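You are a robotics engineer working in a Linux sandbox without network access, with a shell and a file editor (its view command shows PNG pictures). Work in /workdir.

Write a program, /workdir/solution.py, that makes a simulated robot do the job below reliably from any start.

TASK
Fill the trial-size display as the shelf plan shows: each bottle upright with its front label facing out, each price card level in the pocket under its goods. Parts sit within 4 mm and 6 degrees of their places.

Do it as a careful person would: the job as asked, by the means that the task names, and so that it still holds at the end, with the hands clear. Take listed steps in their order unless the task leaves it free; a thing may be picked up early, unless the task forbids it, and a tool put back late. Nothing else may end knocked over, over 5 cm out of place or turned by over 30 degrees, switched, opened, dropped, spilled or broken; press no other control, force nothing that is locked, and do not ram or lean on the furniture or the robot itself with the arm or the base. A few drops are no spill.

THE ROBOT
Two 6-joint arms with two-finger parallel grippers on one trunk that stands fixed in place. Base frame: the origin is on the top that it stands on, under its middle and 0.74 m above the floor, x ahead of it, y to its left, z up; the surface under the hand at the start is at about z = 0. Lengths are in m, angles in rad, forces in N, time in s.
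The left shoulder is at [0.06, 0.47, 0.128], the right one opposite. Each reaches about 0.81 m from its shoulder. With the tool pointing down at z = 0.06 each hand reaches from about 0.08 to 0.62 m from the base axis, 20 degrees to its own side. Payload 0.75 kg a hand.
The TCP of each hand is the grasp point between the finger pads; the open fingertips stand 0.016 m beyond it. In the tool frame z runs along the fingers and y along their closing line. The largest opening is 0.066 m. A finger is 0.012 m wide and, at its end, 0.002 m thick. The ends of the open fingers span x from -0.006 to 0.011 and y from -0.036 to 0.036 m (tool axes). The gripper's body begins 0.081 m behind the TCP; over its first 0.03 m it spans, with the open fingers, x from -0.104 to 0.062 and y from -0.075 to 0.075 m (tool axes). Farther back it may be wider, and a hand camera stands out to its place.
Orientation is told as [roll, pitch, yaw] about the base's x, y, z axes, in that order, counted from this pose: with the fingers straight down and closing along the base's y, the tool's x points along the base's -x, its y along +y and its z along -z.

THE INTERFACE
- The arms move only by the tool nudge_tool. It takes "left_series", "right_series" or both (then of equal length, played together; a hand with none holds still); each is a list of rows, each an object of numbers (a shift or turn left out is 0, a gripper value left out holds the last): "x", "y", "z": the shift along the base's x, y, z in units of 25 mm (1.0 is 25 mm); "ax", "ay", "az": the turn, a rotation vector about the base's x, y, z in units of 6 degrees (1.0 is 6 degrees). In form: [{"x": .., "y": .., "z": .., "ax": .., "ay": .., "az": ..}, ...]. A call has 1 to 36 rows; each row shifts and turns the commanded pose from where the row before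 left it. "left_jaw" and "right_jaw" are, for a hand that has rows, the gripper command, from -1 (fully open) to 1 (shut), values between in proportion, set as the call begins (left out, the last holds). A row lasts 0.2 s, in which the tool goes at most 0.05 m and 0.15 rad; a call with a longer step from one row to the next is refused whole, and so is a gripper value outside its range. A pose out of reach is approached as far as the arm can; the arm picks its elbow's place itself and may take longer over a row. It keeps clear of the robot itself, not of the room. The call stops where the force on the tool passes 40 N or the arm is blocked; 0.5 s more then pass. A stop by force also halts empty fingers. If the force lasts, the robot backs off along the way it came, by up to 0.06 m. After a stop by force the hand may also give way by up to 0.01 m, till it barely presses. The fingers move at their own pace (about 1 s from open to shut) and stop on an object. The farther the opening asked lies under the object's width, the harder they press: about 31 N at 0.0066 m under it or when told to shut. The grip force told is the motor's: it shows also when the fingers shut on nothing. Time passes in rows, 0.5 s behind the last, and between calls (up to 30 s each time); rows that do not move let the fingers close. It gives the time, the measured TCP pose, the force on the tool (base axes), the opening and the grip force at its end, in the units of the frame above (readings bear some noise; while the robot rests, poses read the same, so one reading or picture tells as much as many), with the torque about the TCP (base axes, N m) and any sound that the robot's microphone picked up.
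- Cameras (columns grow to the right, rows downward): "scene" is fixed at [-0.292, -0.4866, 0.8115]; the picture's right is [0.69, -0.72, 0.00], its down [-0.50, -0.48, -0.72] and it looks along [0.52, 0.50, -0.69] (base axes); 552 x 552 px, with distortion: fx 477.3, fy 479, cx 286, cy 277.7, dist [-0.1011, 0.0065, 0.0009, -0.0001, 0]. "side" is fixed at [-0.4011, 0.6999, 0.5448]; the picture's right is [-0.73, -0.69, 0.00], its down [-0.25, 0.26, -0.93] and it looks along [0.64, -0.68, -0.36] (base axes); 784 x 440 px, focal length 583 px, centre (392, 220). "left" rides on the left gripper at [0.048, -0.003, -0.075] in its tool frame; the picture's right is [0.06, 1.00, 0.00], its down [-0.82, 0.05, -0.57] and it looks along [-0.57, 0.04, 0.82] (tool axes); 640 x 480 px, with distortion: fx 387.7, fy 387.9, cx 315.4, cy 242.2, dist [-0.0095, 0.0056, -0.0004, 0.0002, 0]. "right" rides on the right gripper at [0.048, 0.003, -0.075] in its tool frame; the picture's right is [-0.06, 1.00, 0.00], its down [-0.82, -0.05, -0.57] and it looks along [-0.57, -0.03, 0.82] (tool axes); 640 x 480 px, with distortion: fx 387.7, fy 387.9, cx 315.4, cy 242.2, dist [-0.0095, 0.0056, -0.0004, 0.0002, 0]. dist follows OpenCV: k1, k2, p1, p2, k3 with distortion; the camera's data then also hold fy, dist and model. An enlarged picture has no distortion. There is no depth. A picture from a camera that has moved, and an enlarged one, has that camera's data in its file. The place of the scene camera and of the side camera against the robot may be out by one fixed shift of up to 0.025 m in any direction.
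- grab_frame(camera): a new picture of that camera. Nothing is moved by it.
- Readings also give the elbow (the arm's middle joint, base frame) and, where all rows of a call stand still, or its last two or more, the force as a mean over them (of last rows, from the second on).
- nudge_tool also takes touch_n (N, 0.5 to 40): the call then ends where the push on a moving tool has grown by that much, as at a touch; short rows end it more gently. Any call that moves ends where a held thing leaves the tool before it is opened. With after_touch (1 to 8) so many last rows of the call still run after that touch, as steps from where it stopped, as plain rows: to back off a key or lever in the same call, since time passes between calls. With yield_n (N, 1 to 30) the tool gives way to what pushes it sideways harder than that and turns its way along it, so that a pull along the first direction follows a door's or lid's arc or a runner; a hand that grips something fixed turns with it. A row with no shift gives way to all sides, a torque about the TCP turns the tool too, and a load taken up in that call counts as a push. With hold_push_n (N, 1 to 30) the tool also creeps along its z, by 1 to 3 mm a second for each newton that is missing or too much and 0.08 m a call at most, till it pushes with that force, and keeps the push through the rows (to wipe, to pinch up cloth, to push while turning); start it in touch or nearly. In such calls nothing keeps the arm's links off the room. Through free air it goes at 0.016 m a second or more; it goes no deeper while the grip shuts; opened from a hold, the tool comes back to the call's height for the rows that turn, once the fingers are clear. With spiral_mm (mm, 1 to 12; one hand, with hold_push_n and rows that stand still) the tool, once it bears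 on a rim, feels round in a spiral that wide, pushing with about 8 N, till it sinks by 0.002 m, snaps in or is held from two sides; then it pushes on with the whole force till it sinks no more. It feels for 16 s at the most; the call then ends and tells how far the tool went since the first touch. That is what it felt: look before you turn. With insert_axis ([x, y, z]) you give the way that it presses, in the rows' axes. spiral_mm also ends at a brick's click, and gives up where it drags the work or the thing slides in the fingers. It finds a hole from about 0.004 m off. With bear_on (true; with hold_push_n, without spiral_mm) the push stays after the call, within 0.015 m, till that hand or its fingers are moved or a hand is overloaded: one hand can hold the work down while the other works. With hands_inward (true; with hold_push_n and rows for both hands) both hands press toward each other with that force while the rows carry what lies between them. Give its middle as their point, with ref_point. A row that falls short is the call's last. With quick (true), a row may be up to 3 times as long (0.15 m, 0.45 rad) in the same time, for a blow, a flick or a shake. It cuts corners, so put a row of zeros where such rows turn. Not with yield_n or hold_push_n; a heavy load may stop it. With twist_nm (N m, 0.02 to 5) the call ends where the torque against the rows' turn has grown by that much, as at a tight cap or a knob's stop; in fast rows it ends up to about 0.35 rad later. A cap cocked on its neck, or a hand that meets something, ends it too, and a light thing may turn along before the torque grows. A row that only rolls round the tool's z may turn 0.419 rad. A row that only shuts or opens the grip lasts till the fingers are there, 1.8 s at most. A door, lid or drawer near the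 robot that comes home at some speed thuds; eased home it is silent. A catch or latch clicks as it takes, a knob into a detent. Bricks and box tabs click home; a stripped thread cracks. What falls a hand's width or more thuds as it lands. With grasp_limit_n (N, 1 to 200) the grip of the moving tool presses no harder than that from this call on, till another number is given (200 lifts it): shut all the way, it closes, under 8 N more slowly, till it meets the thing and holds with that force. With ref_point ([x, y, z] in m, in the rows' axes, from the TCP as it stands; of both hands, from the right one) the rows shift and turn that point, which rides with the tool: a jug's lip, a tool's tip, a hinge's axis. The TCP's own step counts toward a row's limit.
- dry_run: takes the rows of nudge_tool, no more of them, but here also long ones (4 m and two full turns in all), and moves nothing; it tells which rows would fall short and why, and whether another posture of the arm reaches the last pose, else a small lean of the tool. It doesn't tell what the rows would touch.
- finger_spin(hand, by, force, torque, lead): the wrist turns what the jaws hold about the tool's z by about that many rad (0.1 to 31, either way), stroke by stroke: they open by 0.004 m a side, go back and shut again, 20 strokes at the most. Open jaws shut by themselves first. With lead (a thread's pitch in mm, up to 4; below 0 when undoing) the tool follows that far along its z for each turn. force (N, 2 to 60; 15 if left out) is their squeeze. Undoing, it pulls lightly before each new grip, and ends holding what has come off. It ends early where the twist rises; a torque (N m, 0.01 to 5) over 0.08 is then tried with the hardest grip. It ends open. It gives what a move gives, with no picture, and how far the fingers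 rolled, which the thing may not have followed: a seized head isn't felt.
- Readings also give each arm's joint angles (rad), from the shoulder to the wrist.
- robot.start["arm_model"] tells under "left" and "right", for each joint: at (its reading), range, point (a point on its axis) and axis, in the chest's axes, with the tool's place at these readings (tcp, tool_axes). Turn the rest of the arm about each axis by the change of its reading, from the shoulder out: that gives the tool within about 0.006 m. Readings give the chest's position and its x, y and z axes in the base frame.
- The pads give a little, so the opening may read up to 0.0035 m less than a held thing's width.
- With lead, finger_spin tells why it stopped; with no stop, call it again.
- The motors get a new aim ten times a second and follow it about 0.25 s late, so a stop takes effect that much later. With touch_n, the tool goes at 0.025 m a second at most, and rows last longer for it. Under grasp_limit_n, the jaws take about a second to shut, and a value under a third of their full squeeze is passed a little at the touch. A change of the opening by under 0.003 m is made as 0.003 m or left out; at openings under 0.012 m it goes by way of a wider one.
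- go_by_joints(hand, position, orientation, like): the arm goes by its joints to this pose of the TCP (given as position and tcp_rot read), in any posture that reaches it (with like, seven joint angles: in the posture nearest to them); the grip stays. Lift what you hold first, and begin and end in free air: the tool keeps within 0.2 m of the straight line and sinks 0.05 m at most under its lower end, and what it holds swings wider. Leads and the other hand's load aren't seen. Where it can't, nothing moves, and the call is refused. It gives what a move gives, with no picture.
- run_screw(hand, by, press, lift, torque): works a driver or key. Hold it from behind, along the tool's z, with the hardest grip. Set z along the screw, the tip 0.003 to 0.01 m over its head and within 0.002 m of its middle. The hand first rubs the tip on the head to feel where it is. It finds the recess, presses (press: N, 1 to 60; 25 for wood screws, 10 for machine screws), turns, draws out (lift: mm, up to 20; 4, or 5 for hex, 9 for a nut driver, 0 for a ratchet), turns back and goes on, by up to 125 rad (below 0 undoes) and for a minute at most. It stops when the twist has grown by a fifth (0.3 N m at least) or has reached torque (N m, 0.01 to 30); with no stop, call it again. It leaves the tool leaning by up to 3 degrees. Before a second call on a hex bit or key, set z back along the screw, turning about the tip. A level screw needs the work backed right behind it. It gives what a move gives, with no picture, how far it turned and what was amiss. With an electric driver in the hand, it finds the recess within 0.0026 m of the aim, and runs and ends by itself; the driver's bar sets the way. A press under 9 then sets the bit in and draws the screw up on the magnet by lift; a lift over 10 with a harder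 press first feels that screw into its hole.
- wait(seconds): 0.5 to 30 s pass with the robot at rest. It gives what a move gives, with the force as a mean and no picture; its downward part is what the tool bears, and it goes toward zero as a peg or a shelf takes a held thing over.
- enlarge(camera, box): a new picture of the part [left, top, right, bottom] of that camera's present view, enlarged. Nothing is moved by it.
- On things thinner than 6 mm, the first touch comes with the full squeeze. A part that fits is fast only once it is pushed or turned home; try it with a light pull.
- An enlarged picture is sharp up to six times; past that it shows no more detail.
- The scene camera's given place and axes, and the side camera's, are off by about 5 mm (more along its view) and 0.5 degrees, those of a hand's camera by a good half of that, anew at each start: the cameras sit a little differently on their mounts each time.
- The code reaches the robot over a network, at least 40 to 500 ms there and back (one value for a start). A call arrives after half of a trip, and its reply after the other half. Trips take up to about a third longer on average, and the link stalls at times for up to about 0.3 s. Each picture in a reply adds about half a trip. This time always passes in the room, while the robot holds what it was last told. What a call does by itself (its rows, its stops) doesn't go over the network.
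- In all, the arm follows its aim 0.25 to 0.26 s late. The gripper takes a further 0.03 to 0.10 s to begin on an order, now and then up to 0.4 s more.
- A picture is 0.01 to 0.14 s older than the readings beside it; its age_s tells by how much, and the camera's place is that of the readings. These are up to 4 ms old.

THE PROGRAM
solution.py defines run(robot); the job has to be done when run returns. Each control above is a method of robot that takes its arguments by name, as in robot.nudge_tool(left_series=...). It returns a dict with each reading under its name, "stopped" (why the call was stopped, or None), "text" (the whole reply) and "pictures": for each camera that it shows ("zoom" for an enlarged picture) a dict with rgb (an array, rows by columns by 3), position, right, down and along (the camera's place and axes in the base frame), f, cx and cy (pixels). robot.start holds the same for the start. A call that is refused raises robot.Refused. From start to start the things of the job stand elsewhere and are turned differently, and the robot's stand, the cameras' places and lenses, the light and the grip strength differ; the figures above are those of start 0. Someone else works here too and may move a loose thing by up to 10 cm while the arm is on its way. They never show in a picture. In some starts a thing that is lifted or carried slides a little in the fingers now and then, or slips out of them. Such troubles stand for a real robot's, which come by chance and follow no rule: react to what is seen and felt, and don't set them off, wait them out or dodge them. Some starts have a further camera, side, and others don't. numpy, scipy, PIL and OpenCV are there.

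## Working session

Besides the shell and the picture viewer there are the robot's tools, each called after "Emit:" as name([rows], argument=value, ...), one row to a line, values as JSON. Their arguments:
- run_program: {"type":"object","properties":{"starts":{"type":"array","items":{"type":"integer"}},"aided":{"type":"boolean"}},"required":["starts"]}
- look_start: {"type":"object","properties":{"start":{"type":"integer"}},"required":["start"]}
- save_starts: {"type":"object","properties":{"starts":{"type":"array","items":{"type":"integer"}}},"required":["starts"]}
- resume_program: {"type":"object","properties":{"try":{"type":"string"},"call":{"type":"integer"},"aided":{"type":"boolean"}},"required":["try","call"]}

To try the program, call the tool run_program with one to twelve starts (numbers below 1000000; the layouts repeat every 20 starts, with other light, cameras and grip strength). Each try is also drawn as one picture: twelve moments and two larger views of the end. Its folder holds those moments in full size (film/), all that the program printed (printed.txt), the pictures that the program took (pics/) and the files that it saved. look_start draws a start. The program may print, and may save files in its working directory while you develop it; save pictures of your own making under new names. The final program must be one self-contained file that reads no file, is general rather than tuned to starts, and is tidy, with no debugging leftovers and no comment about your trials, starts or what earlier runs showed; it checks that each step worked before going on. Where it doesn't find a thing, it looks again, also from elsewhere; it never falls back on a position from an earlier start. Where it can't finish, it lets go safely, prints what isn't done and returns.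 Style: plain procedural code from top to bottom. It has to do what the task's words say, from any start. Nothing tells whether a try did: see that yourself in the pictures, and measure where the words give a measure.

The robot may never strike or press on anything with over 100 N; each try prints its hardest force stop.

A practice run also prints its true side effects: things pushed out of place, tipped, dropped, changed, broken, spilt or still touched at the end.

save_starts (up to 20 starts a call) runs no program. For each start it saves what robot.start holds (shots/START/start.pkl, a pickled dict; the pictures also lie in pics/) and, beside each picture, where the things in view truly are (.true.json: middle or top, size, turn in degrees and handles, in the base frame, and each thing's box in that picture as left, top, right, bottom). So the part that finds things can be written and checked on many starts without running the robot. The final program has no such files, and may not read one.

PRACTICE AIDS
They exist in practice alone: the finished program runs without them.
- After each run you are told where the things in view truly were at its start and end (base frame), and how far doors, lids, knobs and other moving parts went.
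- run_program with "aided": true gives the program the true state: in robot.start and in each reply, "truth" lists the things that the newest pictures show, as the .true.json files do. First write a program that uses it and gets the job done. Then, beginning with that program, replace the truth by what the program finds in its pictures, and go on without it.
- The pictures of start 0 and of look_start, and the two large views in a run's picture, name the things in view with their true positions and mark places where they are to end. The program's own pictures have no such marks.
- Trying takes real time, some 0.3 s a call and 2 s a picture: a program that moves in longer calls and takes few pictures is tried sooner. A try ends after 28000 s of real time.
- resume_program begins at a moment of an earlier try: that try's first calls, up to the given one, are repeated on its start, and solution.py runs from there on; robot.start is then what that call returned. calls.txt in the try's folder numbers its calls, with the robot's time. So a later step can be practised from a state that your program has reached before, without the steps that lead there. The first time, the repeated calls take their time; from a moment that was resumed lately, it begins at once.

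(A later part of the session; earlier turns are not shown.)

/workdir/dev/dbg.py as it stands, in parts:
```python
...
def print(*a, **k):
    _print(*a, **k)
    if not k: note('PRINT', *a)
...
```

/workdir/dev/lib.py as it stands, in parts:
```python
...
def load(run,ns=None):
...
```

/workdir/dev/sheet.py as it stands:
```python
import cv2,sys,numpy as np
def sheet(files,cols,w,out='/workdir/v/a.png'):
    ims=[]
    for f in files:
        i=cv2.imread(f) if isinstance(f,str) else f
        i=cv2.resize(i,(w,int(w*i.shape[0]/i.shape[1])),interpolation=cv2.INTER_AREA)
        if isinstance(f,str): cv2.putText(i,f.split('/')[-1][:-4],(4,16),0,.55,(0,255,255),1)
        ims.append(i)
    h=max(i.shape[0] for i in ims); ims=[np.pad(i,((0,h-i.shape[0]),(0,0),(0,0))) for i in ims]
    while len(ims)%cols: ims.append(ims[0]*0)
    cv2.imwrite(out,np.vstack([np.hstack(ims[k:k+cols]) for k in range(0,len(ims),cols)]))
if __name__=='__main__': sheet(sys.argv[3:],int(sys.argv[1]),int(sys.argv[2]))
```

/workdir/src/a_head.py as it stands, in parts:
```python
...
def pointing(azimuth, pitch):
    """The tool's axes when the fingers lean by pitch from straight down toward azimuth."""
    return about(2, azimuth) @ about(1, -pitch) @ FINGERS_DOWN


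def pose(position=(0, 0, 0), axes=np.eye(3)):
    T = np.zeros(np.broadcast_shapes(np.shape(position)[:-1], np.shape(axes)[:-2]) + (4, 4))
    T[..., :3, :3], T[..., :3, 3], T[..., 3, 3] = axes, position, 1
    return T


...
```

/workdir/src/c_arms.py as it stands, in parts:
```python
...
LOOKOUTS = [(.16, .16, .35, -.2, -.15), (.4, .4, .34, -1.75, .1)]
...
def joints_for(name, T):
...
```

Emit:
run_program(starts=[40,45,57,23,32,39], aided=true)

```text
start 40: the program ran to its end; ended at 107 s after 32 calls; force stops 0; side effects: none; picture: runs/012_start40/film.png
truly, at the start (base frame, m): trial floor cleaner bottle middle [0.073, -0.242, 0.073], turned 119.0 degrees; trial floor cleaner bottle middle [0.37, 0.285, 0.073], turned 94.0 degrees; trial floor cleaner price card middle [0.202, -0.066, 0.031], turned -90.0 degrees; trial disinfectant bottle middle [0.191, 0.272, 0.066], turned 12.0 degrees; trial disinfectant bottle middle [0.458, -0.311, 0.066], turned 177.0 degrees; trial disinfectant price card middle [0.202, 0.118, 0.031], turned -90.0 degrees; trial toilet cleaner bottle middle [0.369, -0.335, 0.075], turned -107.0 degrees; trial toilet cleaner bottle middle [0.3, 0.245, 0.075], turned -74.0 degrees; trial toilet cleaner price card middle [0.202, -0.158, 0.031], turned -90.0 degrees; trial bathroom cleaner bottle middle [0.238, -0.175, 0.073], turned 91.0 degrees; trial bathroom cleaner bottle middle [0.471, 0.286, 0.073], turned -152.0 degrees; trial bathroom cleaner price card middle [0.202, 0.026, 0.031], turned -90.0 degrees; lavender tester bottle middle [0.3, -0.455, 0.046], turned -78.0 degrees; sandal tester bottle middle [0.22, -0.455, 0.046], turned -82.0 degrees; lime tester bottle middle [0.38, -0.455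, 0.046], turned -110.0 degrees; orange spray cap middle [0.295, -0.53, 0.013], turned -90.0 degrees
truly, at the end (base frame, m): trial floor cleaner bottle middle [0.073, -0.242, 0.073], turned 119.0 degrees; trial floor cleaner bottle middle [0.37, 0.285, 0.073], turned 94.0 degrees; trial floor cleaner price card middle [0.202, -0.066, 0.031], turned -90.0 degrees; trial disinfectant bottle middle [0.191, 0.272, 0.066], turned 12.0 degrees; trial disinfectant bottle middle [0.458, -0.311, 0.066], turned 177.0 degrees; trial disinfectant price card middle [0.202, 0.118, 0.031], turned -90.0 degrees; trial toilet cleaner bottle middle [0.369, -0.335, 0.075], turned -107.0 degrees; trial toilet cleaner bottle middle [0.3, 0.245, 0.075], turned -74.0 degrees; trial toilet cleaner price card middle [0.202, -0.158, 0.031], turned -90.0 degrees; trial bathroom cleaner bottle middle [0.238, -0.175, 0.073], turned 91.0 degrees; trial bathroom cleaner bottle middle [0.471, 0.286, 0.073], turned -152.0 degrees; trial bathroom cleaner price card middle [0.202, 0.026, 0.031], turned -90.0 degrees; sandal tester bottle middle [0.22, -0.455, 0.046], turned -82.0 degrees; green spray cap middle [0.235, -0.53, 0.013], turned -90.0 degrees; lavender tester bottle middle [0.3, -0.455, 0.046], turned -78.0 degrees; orange spray cap middle [0.295, -0.53, 0.013], turned -90.0 degrees
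cpu 22 pics 10 calls 32 time 106.7

start 45: the program ran to its end; ended at 29 s after 12 calls; force stops 0; side effects: none; picture: runs/012_start45/film.png
truly, at the start (base frame, m): trial floor cleaner bottle middle [0.266, -0.212, 0.073], turned -68.0 degrees; trial floor cleaner bottle middle [0.382, 0.424, 0.073], turned -113.0 degrees; trial floor cleaner price card middle [0.202, 0.084, 0.031], turned -90.0 degrees; trial disinfectant bottle middle [0.224, 0.352, 0.023], turned 18.0 degrees; trial disinfectant bottle middle [0.481, -0.186, 0.066], turned 179.0 degrees; trial disinfectant price card middle [0.202, 0.268, 0.031], turned -90.0 degrees; trial toilet cleaner bottle middle [0.391, -0.091, 0.075], turned -109.0 degrees; trial toilet cleaner bottle middle [0.285, 0.387, 0.075], turned -91.0 degrees; trial toilet cleaner price card middle [0.202, -0.008, 0.031], turned -90.0 degrees; trial bathroom cleaner bottle middle [0.322, -0.11, 0.073], turned -6.0 degrees; trial bathroom cleaner bottle middle [0.471, 0.42, 0.073], turned -14.0 degrees; trial bathroom cleaner price card middle [0.202, 0.176, 0.031], turned -90.0 degrees; lavender tester bottle middle [0.3, -0.305, 0.046], turned -78.0 degrees; lime tester bottle middle [0.38, -0.305, 0.046], turned -110.0 degrees; shelf plan middle [0.571, 0.137, 0.133], turned -80.0 degrees; sandal tester bottle middle [0.22, -0.305, 0.046], turned -82.0 degrees
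truly, at the end (base frame, m): trial floor cleaner bottle middle [0.266, -0.212, 0.073], turned -68.0 degrees; trial floor cleaner bottle middle [0.382, 0.424, 0.073], turned -113.0 degrees; trial floor cleaner price card middle [0.202, 0.084, 0.031], turned -90.0 degrees; trial disinfectant bottle middle [0.224, 0.352, 0.023], turned 18.0 degrees; trial disinfectant bottle middle [0.481, -0.186, 0.066], turned 179.0 degrees; trial disinfectant price card middle [0.202, 0.268, 0.031], turned -90.0 degrees; trial toilet cleaner bottle middle [0.391, -0.091, 0.075], turned -109.0 degrees; trial toilet cleaner bottle middle [0.285, 0.387, 0.075], turned -91.0 degrees; trial toilet cleaner price card middle [0.202, -0.008, 0.031], turned -90.0 degrees; trial bathroom cleaner bottle middle [0.322, -0.11, 0.073], turned -6.0 degrees; trial bathroom cleaner bottle middle [0.471, 0.42, 0.073], turned -14.0 degrees; trial bathroom cleaner price card middle [0.202, 0.176, 0.031], turned -90.0 degrees; tester card middle [0.201, -0.56, 0.033], turned -90.0 degrees; green spray cap middle [0.235, -0.38, 0.013], turned -90.0 degrees; orange spray cap middle [0.295, -0.38, 0.013], turned -90.0 degrees; sandal tester bottle middle [0.22, -0.305, 0.046], turned -82.0 degrees
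Traceback (most recent call last):
  File "solution.py", line 1497, in run
    try: _run(Spy(robot))
         ~~~~^^^^^^^^^^^^
  File "solution.py", line 1414, in run
    views = survey(world)
  File "solution.py", line 1494, in survey
    vs = _survey(world); note('survey', [(v.name, bool(v.sure)) for v in vs], world.display.T[:2, 3] * 1e3, '%.1f' % (heading(world.display.T) / DEG), [a.errors[:9] * 1e3 for a in world.arms]); return vs
  File "solution.py", line 983, in survey
    travel(world, arm, pose((x, display.T[1, 3] + arm.side * y, z), pointing(arm.side * azimuth, pitch)))
    ~~~~~~^^^^^^^^^^^^^^^^^^^^^^^^^^^^^^^^^^^^^^^^^^^^^^^^^^^^^^^^^^^^^^^^^^^^^^^^^^^^^^^^^^^^^^^^^^^^^^^
  File "solution.py", line 857, in travel
    drive(world, arm, path, np.clip(clearance(world, arm, path).min() / .035, .3, .7 if arm.held else .9))
    ~~~~~^^^^^^^^^^^^^^^^^^^^^^^^^^^^^^^^^^^^^^^^^^^^^^^^^^^^^^^^^^^^^^^^^^^^^^^^^^^^^^^^^^^^^^^^^^^^^^^^^
  File "solution.py", line 850, in drive
    command(world, arm, rows[first:first + 36])
    ~~~~~~~^^^^^^^^^^^^^^^^^^^^^^^^^^^^^^^^^^^^
  File "solution.py", line 830, in command
    raise Trouble('the %s arm stopped: %s' % (arm.name, reply['stopped'] or 'out of reach'))
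<run_path>.Trouble: the right arm stopped: out of reach
cpu 1 pics 6 calls 12 time 29.4

start 57: the program ran to its end; ended at 28 s after 12 calls; force stops 0; side effects: none; picture: runs/012_start57/film.png
truly, at the start (base frame, m): trial floor cleaner bottle middle [0.145, -0.008, 0.073], turned -59.0 degrees; trial floor cleaner bottle middle [0.389, 0.417, 0.073], turned -126.0 degrees; trial floor cleaner price card middle [0.202, 0.134, 0.031], turned -90.0 degrees; trial disinfectant bottle middle [0.23, 0.439, 0.023], turned 151.0 degrees; trial disinfectant bottle middle [0.541, -0.087, 0.066], turned 97.0 degrees; trial disinfectant price card middle [0.202, 0.318, 0.031], turned -90.0 degrees; trial toilet cleaner bottle middle [0.37, -0.131, 0.075], turned -106.0 degrees; trial toilet cleaner bottle middle [0.307, 0.452, 0.075], turned 100.0 degrees; trial toilet cleaner price card middle [0.202, 0.042, 0.031], turned -90.0 degrees; trial bathroom cleaner bottle middle [0.278, -0.041, 0.073], turned 103.0 degrees; trial bathroom cleaner bottle middle [0.499, 0.476, 0.073], turned -136.0 degrees; trial bathroom cleaner price card middle [0.202, 0.226, 0.031], turned -90.0 degrees; shelf plan middle [0.56, 0.185, 0.133], turned -95.0 degrees; lavender tester bottle middle [0.3, -0.255, 0.046], turned -78.0 degrees; sandal tester bottle middle [0.22, -0.255, 0.046], turned -82.0 degrees; lime tester bottle middle [0.38, -0.255, 0.046], turned -110.0 degrees
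truly, at the end (base frame, m): trial floor cleaner bottle middle [0.145, -0.008, 0.073], turned -59.0 degrees; trial floor cleaner bottle middle [0.389, 0.417, 0.073], turned -126.0 degrees; trial floor cleaner price card middle [0.202, 0.134, 0.031], turned -90.0 degrees; trial disinfectant bottle middle [0.23, 0.439, 0.023], turned 151.0 degrees; trial disinfectant bottle middle [0.541, -0.087, 0.066], turned 97.0 degrees; trial disinfectant price card middle [0.202, 0.318, 0.031], turned -90.0 degrees; trial toilet cleaner bottle middle [0.37, -0.131, 0.075], turned -106.0 degrees; trial toilet cleaner bottle middle [0.307, 0.452, 0.075], turned 100.0 degrees; trial toilet cleaner price card middle [0.202, 0.042, 0.031], turned -90.0 degrees; trial bathroom cleaner bottle middle [0.278, -0.041, 0.073], turned 103.0 degrees; trial bathroom cleaner bottle middle [0.499, 0.476, 0.073], turned -136.0 degrees; trial bathroom cleaner price card middle [0.202, 0.226, 0.031], turned -90.0 degrees; tester card middle [0.201, -0.51, 0.033], turned -90.0 degrees; green spray cap middle [0.235, -0.33, 0.013], turned -90.0 degrees; orange spray cap middle [0.295, -0.33, 0.013], turned -90.0 degrees; sandal tester bottle middle [0.22, -0.255, 0.046], turned -82.0 degrees
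Traceback (most recent call last):
  File "solution.py", line 1497, in run
    try: _run(Spy(robot))
         ~~~~^^^^^^^^^^^^
  File "solution.py", line 1414, in run
    views = survey(world)
  File "solution.py", line 1494, in survey
    vs = _survey(world); note('survey', [(v.name, bool(v.sure)) for v in vs], world.display.T[:2, 3] * 1e3, '%.1f' % (heading(world.display.T) / DEG), [a.errors[:9] * 1e3 for a in world.arms]); return vs
  File "solution.py", line 983, in survey
    travel(world, arm, pose((x, display.T[1, 3] + arm.side * y, z), pointing(arm.side * azimuth, pitch)))
    ~~~~~~^^^^^^^^^^^^^^^^^^^^^^^^^^^^^^^^^^^^^^^^^^^^^^^^^^^^^^^^^^^^^^^^^^^^^^^^^^^^^^^^^^^^^^^^^^^^^^^
  File "solution.py", line 857, in travel
    drive(world, arm, path, np.clip(clearance(world, arm, path).min() / .035, .3, .7 if arm.held else .9))
    ~~~~~^^^^^^^^^^^^^^^^^^^^^^^^^^^^^^^^^^^^^^^^^^^^^^^^^^^^^^^^^^^^^^^^^^^^^^^^^^^^^^^^^^^^^^^^^^^^^^^^^
  File "solution.py", line 850, in drive
    command(world, arm, rows[first:first + 36])
    ~~~~~~~^^^^^^^^^^^^^^^^^^^^^^^^^^^^^^^^^^^^
  File "solution.py", line 830, in command
    raise Trouble('the %s arm stopped: %s' % (arm.name, reply['stopped'] or 'out of reach'))
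<run_path>.Trouble: the right arm stopped: out of reach
cpu 1 pics 6 calls 12 time 27.6

start 23: the program ran to its end; ended at 29 s after 12 calls; force stops 0; side effects: none; picture: runs/012_start23/film.png
truly, at the start (base frame, m): trial floor cleaner bottle middle [0.21, -0.209, 0.073], turned -57.0 degrees; trial floor cleaner bottle middle [0.386, 0.381, 0.073], turned 141.0 degrees; trial floor cleaner price card middle [0.202, 0.034, 0.031], turned -90.0 degrees; trial disinfectant bottle middle [0.078, 0.223, 0.066], turned 68.0 degrees; trial disinfectant bottle middle [0.498, -0.204, 0.066], turned 174.0 degrees; trial disinfectant price card middle [0.202, 0.218, 0.031], turned -90.0 degrees; trial toilet cleaner bottle middle [0.368, -0.222, 0.075], turned -134.0 degrees; trial toilet cleaner bottle middle [0.283, 0.34, 0.075], turned -95.0 degrees; trial toilet cleaner price card middle [0.202, -0.058, 0.031], turned -90.0 degrees; trial bathroom cleaner bottle middle [0.246, -0.114, 0.073], turned 74.0 degrees; trial bathroom cleaner bottle middle [0.471, 0.371, 0.073], turned -157.0 degrees; trial bathroom cleaner price card middle [0.202, 0.126, 0.031], turned -90.0 degrees; lime tester bottle middle [0.38, -0.355, 0.046], turned -110.0 degrees; lavender tester bottle middle [0.3, -0.355, 0.046], turned -78.0 degrees; sandal tester bottle middle [0.22, -0.355, 0.046], turned -82.0 degrees; shelf plan middle [0.569, 0.086, 0.133], turned -90.0 degrees
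truly, at the end (base frame, m): trial floor cleaner bottle middle [0.21, -0.209, 0.073], turned -57.0 degrees; trial floor cleaner bottle middle [0.386, 0.381, 0.073], turned 141.0 degrees; trial floor cleaner price card middle [0.202, 0.034, 0.031], turned -90.0 degrees; trial disinfectant bottle middle [0.078, 0.223, 0.066], turned 68.0 degrees; trial disinfectant bottle middle [0.498, -0.204, 0.066], turned 174.0 degrees; trial disinfectant price card middle [0.202, 0.218, 0.031], turned -90.0 degrees; trial toilet cleaner bottle middle [0.368, -0.222, 0.075], turned -134.0 degrees; trial toilet cleaner bottle middle [0.283, 0.34, 0.075], turned -95.0 degrees; trial toilet cleaner price card middle [0.202, -0.058, 0.031], turned -90.0 degrees; trial bathroom cleaner bottle middle [0.246, -0.114, 0.073], turned 74.0 degrees; trial bathroom cleaner bottle middle [0.471, 0.371, 0.073], turned -157.0 degrees; trial bathroom cleaner price card middle [0.202, 0.126, 0.031], turned -90.0 degrees; lavender tester bottle middle [0.3, -0.355, 0.046], turned -78.0 degrees; lime tester bottle middle [0.38, -0.355, 0.046], turned -110.0 degrees; sandal tester bottle middle [0.22, -0.355, 0.046], turned -82.0 degrees; orange spray cap middle [0.295, -0.43, 0.013], turned -90.0 degrees
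Traceback (most recent call last):
  File "solution.py", line 1497, in run
    try: _run(Spy(robot))
         ~~~~^^^^^^^^^^^^
  File "solution.py", line 1414, in run
    views = survey(world)
  File "solution.py", line 1494, in survey
    vs = _survey(world); note('survey', [(v.name, bool(v.sure)) for v in vs], world.display.T[:2, 3] * 1e3, '%.1f' % (heading(world.display.T) / DEG), [a.errors[:9] * 1e3 for a in world.arms]); return vs
  File "solution.py", line 983, in survey
    travel(world, arm, pose((x, display.T[1, 3] + arm.side * y, z), pointing(arm.side * azimuth, pitch)))
    ~~~~~~^^^^^^^^^^^^^^^^^^^^^^^^^^^^^^^^^^^^^^^^^^^^^^^^^^^^^^^^^^^^^^^^^^^^^^^^^^^^^^^^^^^^^^^^^^^^^^^
  File "solution.py", line 857, in travel
    drive(world, arm, path, np.clip(clearance(world, arm, path).min() / .035, .3, .7 if arm.held else .9))
    ~~~~~^^^^^^^^^^^^^^^^^^^^^^^^^^^^^^^^^^^^^^^^^^^^^^^^^^^^^^^^^^^^^^^^^^^^^^^^^^^^^^^^^^^^^^^^^^^^^^^^^
  File "solution.py", line 850, in drive
    command(world, arm, rows[first:first + 36])
    ~~~~~~~^^^^^^^^^^^^^^^^^^^^^^^^^^^^^^^^^^^^
  File "solution.py", line 830, in command
    raise Trouble('the %s arm stopped: %s' % (arm.name, reply['stopped'] or 'out of reach'))
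<run_path>.Trouble: the right arm stopped: out of reach
cpu 1 pics 6 calls 12 time 29.0

start 32: the program ran to its end; ended at 112 s after 32 calls; force stops 0; side effects: none; picture: runs/012_start32/film.png
truly, at the start (base frame, m): trial floor cleaner bottle middle [0.094, -0.131, 0.073], turned -29.0 degrees; trial floor cleaner bottle middle [0.368, 0.311, 0.073], turned 59.0 degrees; trial floor cleaner price card middle [0.202, 0.034, 0.031], turned -90.0 degrees; trial disinfectant bottle middle [0.128, 0.221, 0.066], turned -127.0 degrees; trial disinfectant bottle middle [0.529, -0.19, 0.066], turned -158.0 degrees; trial disinfectant price card middle [0.202, 0.218, 0.031], turned -90.0 degrees; trial toilet cleaner bottle middle [0.357, -0.236, 0.075], turned -100.0 degrees; trial toilet cleaner bottle middle [0.296, 0.336, 0.075], turned -95.0 degrees; trial toilet cleaner price card middle [0.202, -0.058, 0.031], turned -90.0 degrees; trial bathroom cleaner bottle middle [0.248, -0.087, 0.073], turned 104.0 degrees; trial bathroom cleaner bottle middle [0.448, 0.381, 0.073], turned -139.0 degrees; trial bathroom cleaner price card middle [0.202, 0.126, 0.031], turned -90.0 degrees; shelf plan middle [0.596, 0.088, 0.133], turned -94.0 degrees; lavender tester bottle middle [0.3, -0.355, 0.046], turned -78.0 degrees; lime tester bottle middle [0.38, -0.355, 0.046], turned -110.0 degrees; sandal tester bottle middle [0.22, -0.355, 0.046], turned -82.0 degrees
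truly, at the end (base frame, m): trial floor cleaner bottle middle [0.094, -0.131, 0.073], turned -29.0 degrees; trial floor cleaner bottle middle [0.368, 0.311, 0.073], turned 59.0 degrees; trial floor cleaner price card middle [0.202, 0.034, 0.031], turned -90.0 degrees; trial disinfectant bottle middle [0.128, 0.221, 0.066], turned -127.0 degrees; trial disinfectant bottle middle [0.529, -0.19, 0.066], turned -158.0 degrees; trial disinfectant price card middle [0.202, 0.218, 0.031], turned -90.0 degrees; trial toilet cleaner bottle middle [0.357, -0.236, 0.075], turned -100.0 degrees; trial toilet cleaner bottle middle [0.296, 0.336, 0.075], turned -95.0 degrees; trial toilet cleaner price card middle [0.202, -0.058, 0.031], turned -90.0 degrees; trial bathroom cleaner bottle middle [0.248, -0.087, 0.073], turned 104.0 degrees; trial bathroom cleaner bottle middle [0.448, 0.381, 0.073], turned -139.0 degrees; trial bathroom cleaner price card middle [0.202, 0.126, 0.031], turned -90.0 degrees; tester card middle [0.201, -0.61, 0.033], turned -90.0 degrees; green spray cap middle [0.235, -0.43, 0.013], turned -90.0 degrees; sandal tester bottle middle [0.22, -0.355, 0.046], turned -82.0 degrees; orange spray cap middle [0.295, -0.43, 0.013], turned -90.0 degrees
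cpu 20 pics 10 calls 32 time 112.2

start 39: the program ran to its end; ended at 96 s after 22 calls; force stops 0; side effects: none; picture: runs/012_start39/film.png
truly, at the start (base frame, m): trial floor cleaner bottle middle [0.092, -0.112, 0.073], turned -34.0 degrees; trial floor cleaner bottle middle [0.384, 0.361, 0.073], turned 75.0 degrees; trial floor cleaner price card middle [0.202, 0.034, 0.031], turned -90.0 degrees; trial disinfectant bottle middle [0.099, 0.236, 0.066], turned 79.0 degrees; trial disinfectant bottle middle [0.47, -0.202, 0.066], turned -131.0 degrees; trial disinfectant price card middle [0.202, 0.218, 0.031], turned -90.0 degrees; trial toilet cleaner bottle middle [0.366, -0.207, 0.075], turned -108.0 degrees; trial toilet cleaner bottle middle [0.296, 0.329, 0.075], turned 33.0 degrees; trial toilet cleaner price card middle [0.202, -0.058, 0.031], turned -90.0 degrees; trial bathroom cleaner bottle middle [0.18, -0.158, 0.073], turned 110.0 degrees; trial bathroom cleaner bottle middle [0.458, 0.349, 0.073], turned -118.0 degrees; trial bathroom cleaner price card middle [0.202, 0.126, 0.031], turned -90.0 degrees; lavender tester bottle middle [0.3, -0.355, 0.046], turned -78.0 degrees; shelf plan middle [0.592, 0.072, 0.133], turned -85.0 degrees; lime tester bottle middle [0.38, -0.355, 0.046], turned -110.0 degrees; sandal tester bottle middle [0.22, -0.355, 0.046], turned -82.0 degrees
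truly, at the end (base frame, m): trial floor cleaner bottle middle [0.092, -0.112, 0.073], turned -34.0 degrees; trial floor cleaner bottle middle [0.384, 0.361, 0.073], turned 75.0 degrees; trial floor cleaner price card middle [0.202, 0.034, 0.031], turned -90.0 degrees; trial disinfectant bottle middle [0.099, 0.236, 0.066], turned 79.0 degrees; trial disinfectant bottle middle [0.47, -0.202, 0.066], turned -131.0 degrees; trial disinfectant price card middle [0.202, 0.218, 0.031], turned -90.0 degrees; trial toilet cleaner bottle middle [0.366, -0.207, 0.075], turned -108.0 degrees; trial toilet cleaner bottle middle [0.296, 0.329, 0.075], turned 33.0 degrees; trial toilet cleaner price card middle [0.202, -0.058, 0.031], turned -90.0 degrees; trial bathroom cleaner bottle middle [0.18, -0.158, 0.073], turned 110.0 degrees; trial bathroom cleaner bottle middle [0.458, 0.349, 0.073], turned -118.0 degrees; trial bathroom cleaner price card middle [0.202, 0.126, 0.031], turned -90.0 degrees; tester card middle [0.201, -0.61, 0.033], turned -90.0 degrees; sandal tester bottle middle [0.22, -0.355, 0.046], turned -82.0 degrees; green spray cap middle [0.235, -0.43, 0.013], turned -90.0 degrees; orange spray cap middle [0.295, -0.43, 0.013], turned -90.0 degrees
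cpu 23 pics 10 calls 22 time 95.6
```

```bash
cd /workdir/dev && python3 - <<'E'
from lib import *
s=pickle.load(open('/workdir/shots/0/start.pkl','rb'))
print([j['range'] for j in s['arm_model']['right']['joints']] if 'joints' in s['arm_model']['right'] else s['arm_model']['right'])
for y0 in (-.02,.08,.13,.18):
  for side,n in ((1,'left'),(-1,'right')):
    print(y0,n,[joints_for(n,pose((x,y0+side*y,z),pointing(side*a,p))) for x,y,z,a,p in LOOKOUTS])
E
cd ../runs; grep STOP 012_start{45,23}/log.txt | cut -c1-250; for s in 40 32 39; do echo == $s; grep -v "^[0-9]* [a-z ]* \[" 012_start$s/log.txt | sed 's/cleaner //;s/bottle False//' | cut -c1-230 | grep -v "find .* score [01].[6-9]\|score 1"; done
```

```text
{'at': [0.44, -0.30578, 0.0, 1.6825, -0.00052, 1.77814, 0.43825], 'range': [[-3.05433, 3.05433], [-1.81514, 1.22173], [0.0, 0.0], [0.03491, 3.10669], [-3.05433, 3.05433], [-1.8326, 2.19911], [-3.05433, 3.05433]], 'point': [[0.06, -0.47, -0.048], [0.06, -0.47, 0.0], [0.06, -0.47, 0.0], [0.0297, -0.4843, 0.304], [0.2072, -0.4007, 0.3426], [0.296, -0.3589, 0.3619], [0.2948, -0.3595, 0.2572]], 'axis': [[0.0, 0.0, 1.0], [-0.4259, 0.9048, 0.0], [0.0, 0.0, 0.0], [-0.4259, 0.9048, 0.0], [0.8878, 0.4179, 0.1929], [-0.4258, 0.9048, -0.0006], [-0.0118, -0.0062, -0.9999]], 'slides': [False, False, False, False, False, False, False], 'tcp': [0.2937, -0.3601, 0.1622], 'tool_axes': [[-0.9999, -0.0008, 0.011], [-0.0009, 1.0, -0.0061], [-0.011, -0.0062, -0.9999]]}
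-0.02 left [array([-1.2 ,  0.09,  1.04, -0.15,  2.08, -1.07]), array([-0.2 ,  0.04,  1.14, -0.11,  1.96,  1.51])]
-0.02 right [array([ 1.16, -0.04,  1.21,  0.14,  2.06,  1.02]), array([ 0.09,  0.02,  1.16,  0.11,  1.96, -1.62])]
0.08 left [array([-1.07, -0.23,  1.41, -0.13,  2.05, -0.92]), array([ 0.09,  0.02,  1.16, -0.11,  1.98,  1.8 ])]
0.08 right [array([1.26, 0.37, 0.64, 0.16, 2.21, 1.15]), array([ 0.36,  0.11,  1.05,  0.11,  1.96, -1.35])]
0.13 left [array([-0.96, -0.36,  1.53, -0.12,  2.08, -0.82]), array([ 0.23,  0.05,  1.13, -0.1 ,  2.  ,  1.94])]
0.13 right [array([1.29, 0.64, 0.2 , 0.19, 2.37, 1.22]), array([ 0.48,  0.19,  0.93,  0.1 ,  1.98, -1.22])]
0.18 left [array([-0.81, -0.48,  1.62, -0.1 ,  2.12, -0.66]), array([ 0.36,  0.11,  1.05, -0.1 ,  2.03,  2.07])]
0.18 right [array([1.32, 0.69, 0.2 , 0.18, 2.31, 1.24]), array([ 0.59,  0.32,  0.75,  0.1 ,  2.03, -1.11])]
012_start45/log.txt:29 STOP call 12 None [('left_contact_force', [0.5, -2.3, 1.5]), ('left_gripper_force', 0.0), ('right_contact_force', [-2.3, 0.3, -6.9]), ('right_gripper_force', 0.0), ('right hand out of reach, approached as far as the arm can', '
012_start23/log.txt:29 STOP call 12 None [('left_contact_force', [-1.2, -0.4, 0.3]), ('left_gripper_force', 0.0), ('right_contact_force', [-5.5, -4.1, -9.0]), ('right_gripper_force', 0.0), ('right hand out of reach, approached as far as the arm can',
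== 40
90    fit slot im9-10 score 0.93 q 0.83 col 0.19 front 0.0 at [190.3 112.4   3.9] 2 tilt 1 | err [-1.7  0.3 -0.6] yaw 2 truetilt 2 moved [ 0.4  2.4 -0.1  0.6 -0.1 -0.7] sd [1.6 0.8 0.8 0.6 1.5 1.2] [('le', 207, 180), ('ri', 0, 0)]
90    fit slot im9-10 score 0.95 q 0.84 col 0.23 front 0.0 at [193.1  19.7   3.5] 1 tilt 2 | err [ 0.  -0.3 -1. ] yaw 1 truetilt 2 moved [-1.   1.7 -0.5  0.2 -1.6 -1.7] sd [0.8 0.7 0.4 0.5 0.9 0.8] [('le', 192, 168), ('ri', 84, 70
90    fit slot im9-10 score 0.80 q 0.75 col 0.11 front 0.0 at [194.3 -72.1   3.2] 1 tilt 2 | err [ 0.7 -0.1 -1.3] yaw 0 truetilt 2 moved [-4.1  1.8 -0.8  0.3 -1.5 -2. ] sd [0.7 0.7 0.7 0.8 0.7 0.7] [('le', 30, 24), ('ri', 239, 184
90    fit slot im9-10 score 0.80 q 0.70 col 0.19 front 0.0 at [ 195.5 -164.     2.6] 1 tilt 1 | err [ 1.6 -0.1 -2. ] yaw 0 truetilt 2 moved [-7.1  1.7 -1.4  0.3 -1.4 -2. ] sd [0.9 0.6 0.9 0.8 0.8 0.8] [('le', 0, 0), ('ri', 262, 19
90 ['floor cleaner', 'disinfectant', 'toilet cleaner', 'bathroom cleaner'] []
107 PRINT cpu 22 pics 10 calls 32 time 106.7
== 32
94    fit slot im9-10 score 0.93 q 0.85 col 0.15 front 0.0 at [194.2 226.2   3.7] 0 tilt 2 | err [ 0.4 -0.  -0.8] yaw -0 truetilt 2 moved [-1.1  2.1 -0.3 -0.2 -1.7 -0.8] sd [1.3 1.7 1.2 0.6 1.  0.7] [('le', 197, 175), ('ri', 0, 0)
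94    fit slot im9-10 score 0.96 q 0.87 col 0.17 front 0.0 at [195.9 134.7   3.2] 1 tilt 2 | err [ 0.9  0.2 -1.3] yaw 0 truetilt 2 moved [-1.3  2.5 -0.8  0.1 -1.5 -0.4] sd [1.1 0.9 1.  0.7 1.  0.8] [('le', 192, 177), ('ri', 16, 12
94    fit slot im9-10 score 0.95 q 0.85 col 0.20 front 0.0 at [197.2  41.9   3.4] 1 tilt 2 | err [ 0.8 -0.5 -1.1] yaw -0 truetilt 2 moved [-2.   1.7 -0.6 -0.  -1.6 -0.4] sd [0.9 0.8 1.1 1.  0.8 0.8] [('le', 0, 0), ('ri', 192, 171)
94    fit slot im9-10 score 0.90 q 0.82 col 0.17 front 0.0 at [199.2 -50.6   2.5] 1 tilt 1 | err [ 1.5 -1.2 -2. ] yaw 0 truetilt 2 moved [-1.9  1.2 -1.5  0.4 -1.4 -0.2] sd [1.1 1.6 1.4 0.9 0.9 0.7] [('le', 0, 0), ('ri', 186, 159)]
94 ['floor cleaner', 'disinfectant', 'toilet cleaner', 'bathroom cleaner'] []
112 PRINT cpu 20 pics 10 calls 32 time 112.2
== 39
87    fit slot im9-10 score 0.85 q 0.77 col 0.16 front 0.0 at [199.1 213.7   4.7] -0 tilt 1 | err [-1.7 -1.1  0.2] yaw -1 truetilt 2 moved [ 1.9  1.1  0.7 -0.4 -1.2 -0.2] sd [1.4 1.1 1.1 0.7 1.  0.8] [('le', 227, 182), ('ri', 0, 0
87    fit slot im9-10 score 0.93 q 0.84 col 0.18 front 0.0 at [201.3 122.3   3.9] 0 tilt 1 | err [-0.1 -0.5 -0.7] yaw -0 truetilt 2 moved [ 4.4  1.8 -0.1 -0.3 -1.5  0.2] sd [0.9 0.8 0.9 0.7 0.9 0.8] [('le', 158, 136), ('ri', 108, 
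87    fit slot im9-10 score 0.91 q 0.83 col 0.17 front 0.0 at [202.3 -61.    3.5] 0 tilt 1 | err [ 0.1  0.1 -1. ] yaw -0 truetilt 2 moved [ 5.8  2.5 -0.5 -0.2 -0.6  0.5] sd [1.1 0.9 1.1 0.9 1.  0.9] [('le', 0, 0), ('ri', 167, 146)
87 ['floor cleaner', 'disinfectant', 'toilet cleaner', 'bathroom cleaner'] []
96 PRINT cpu 23 pics 10 calls 22 time 95.6
```

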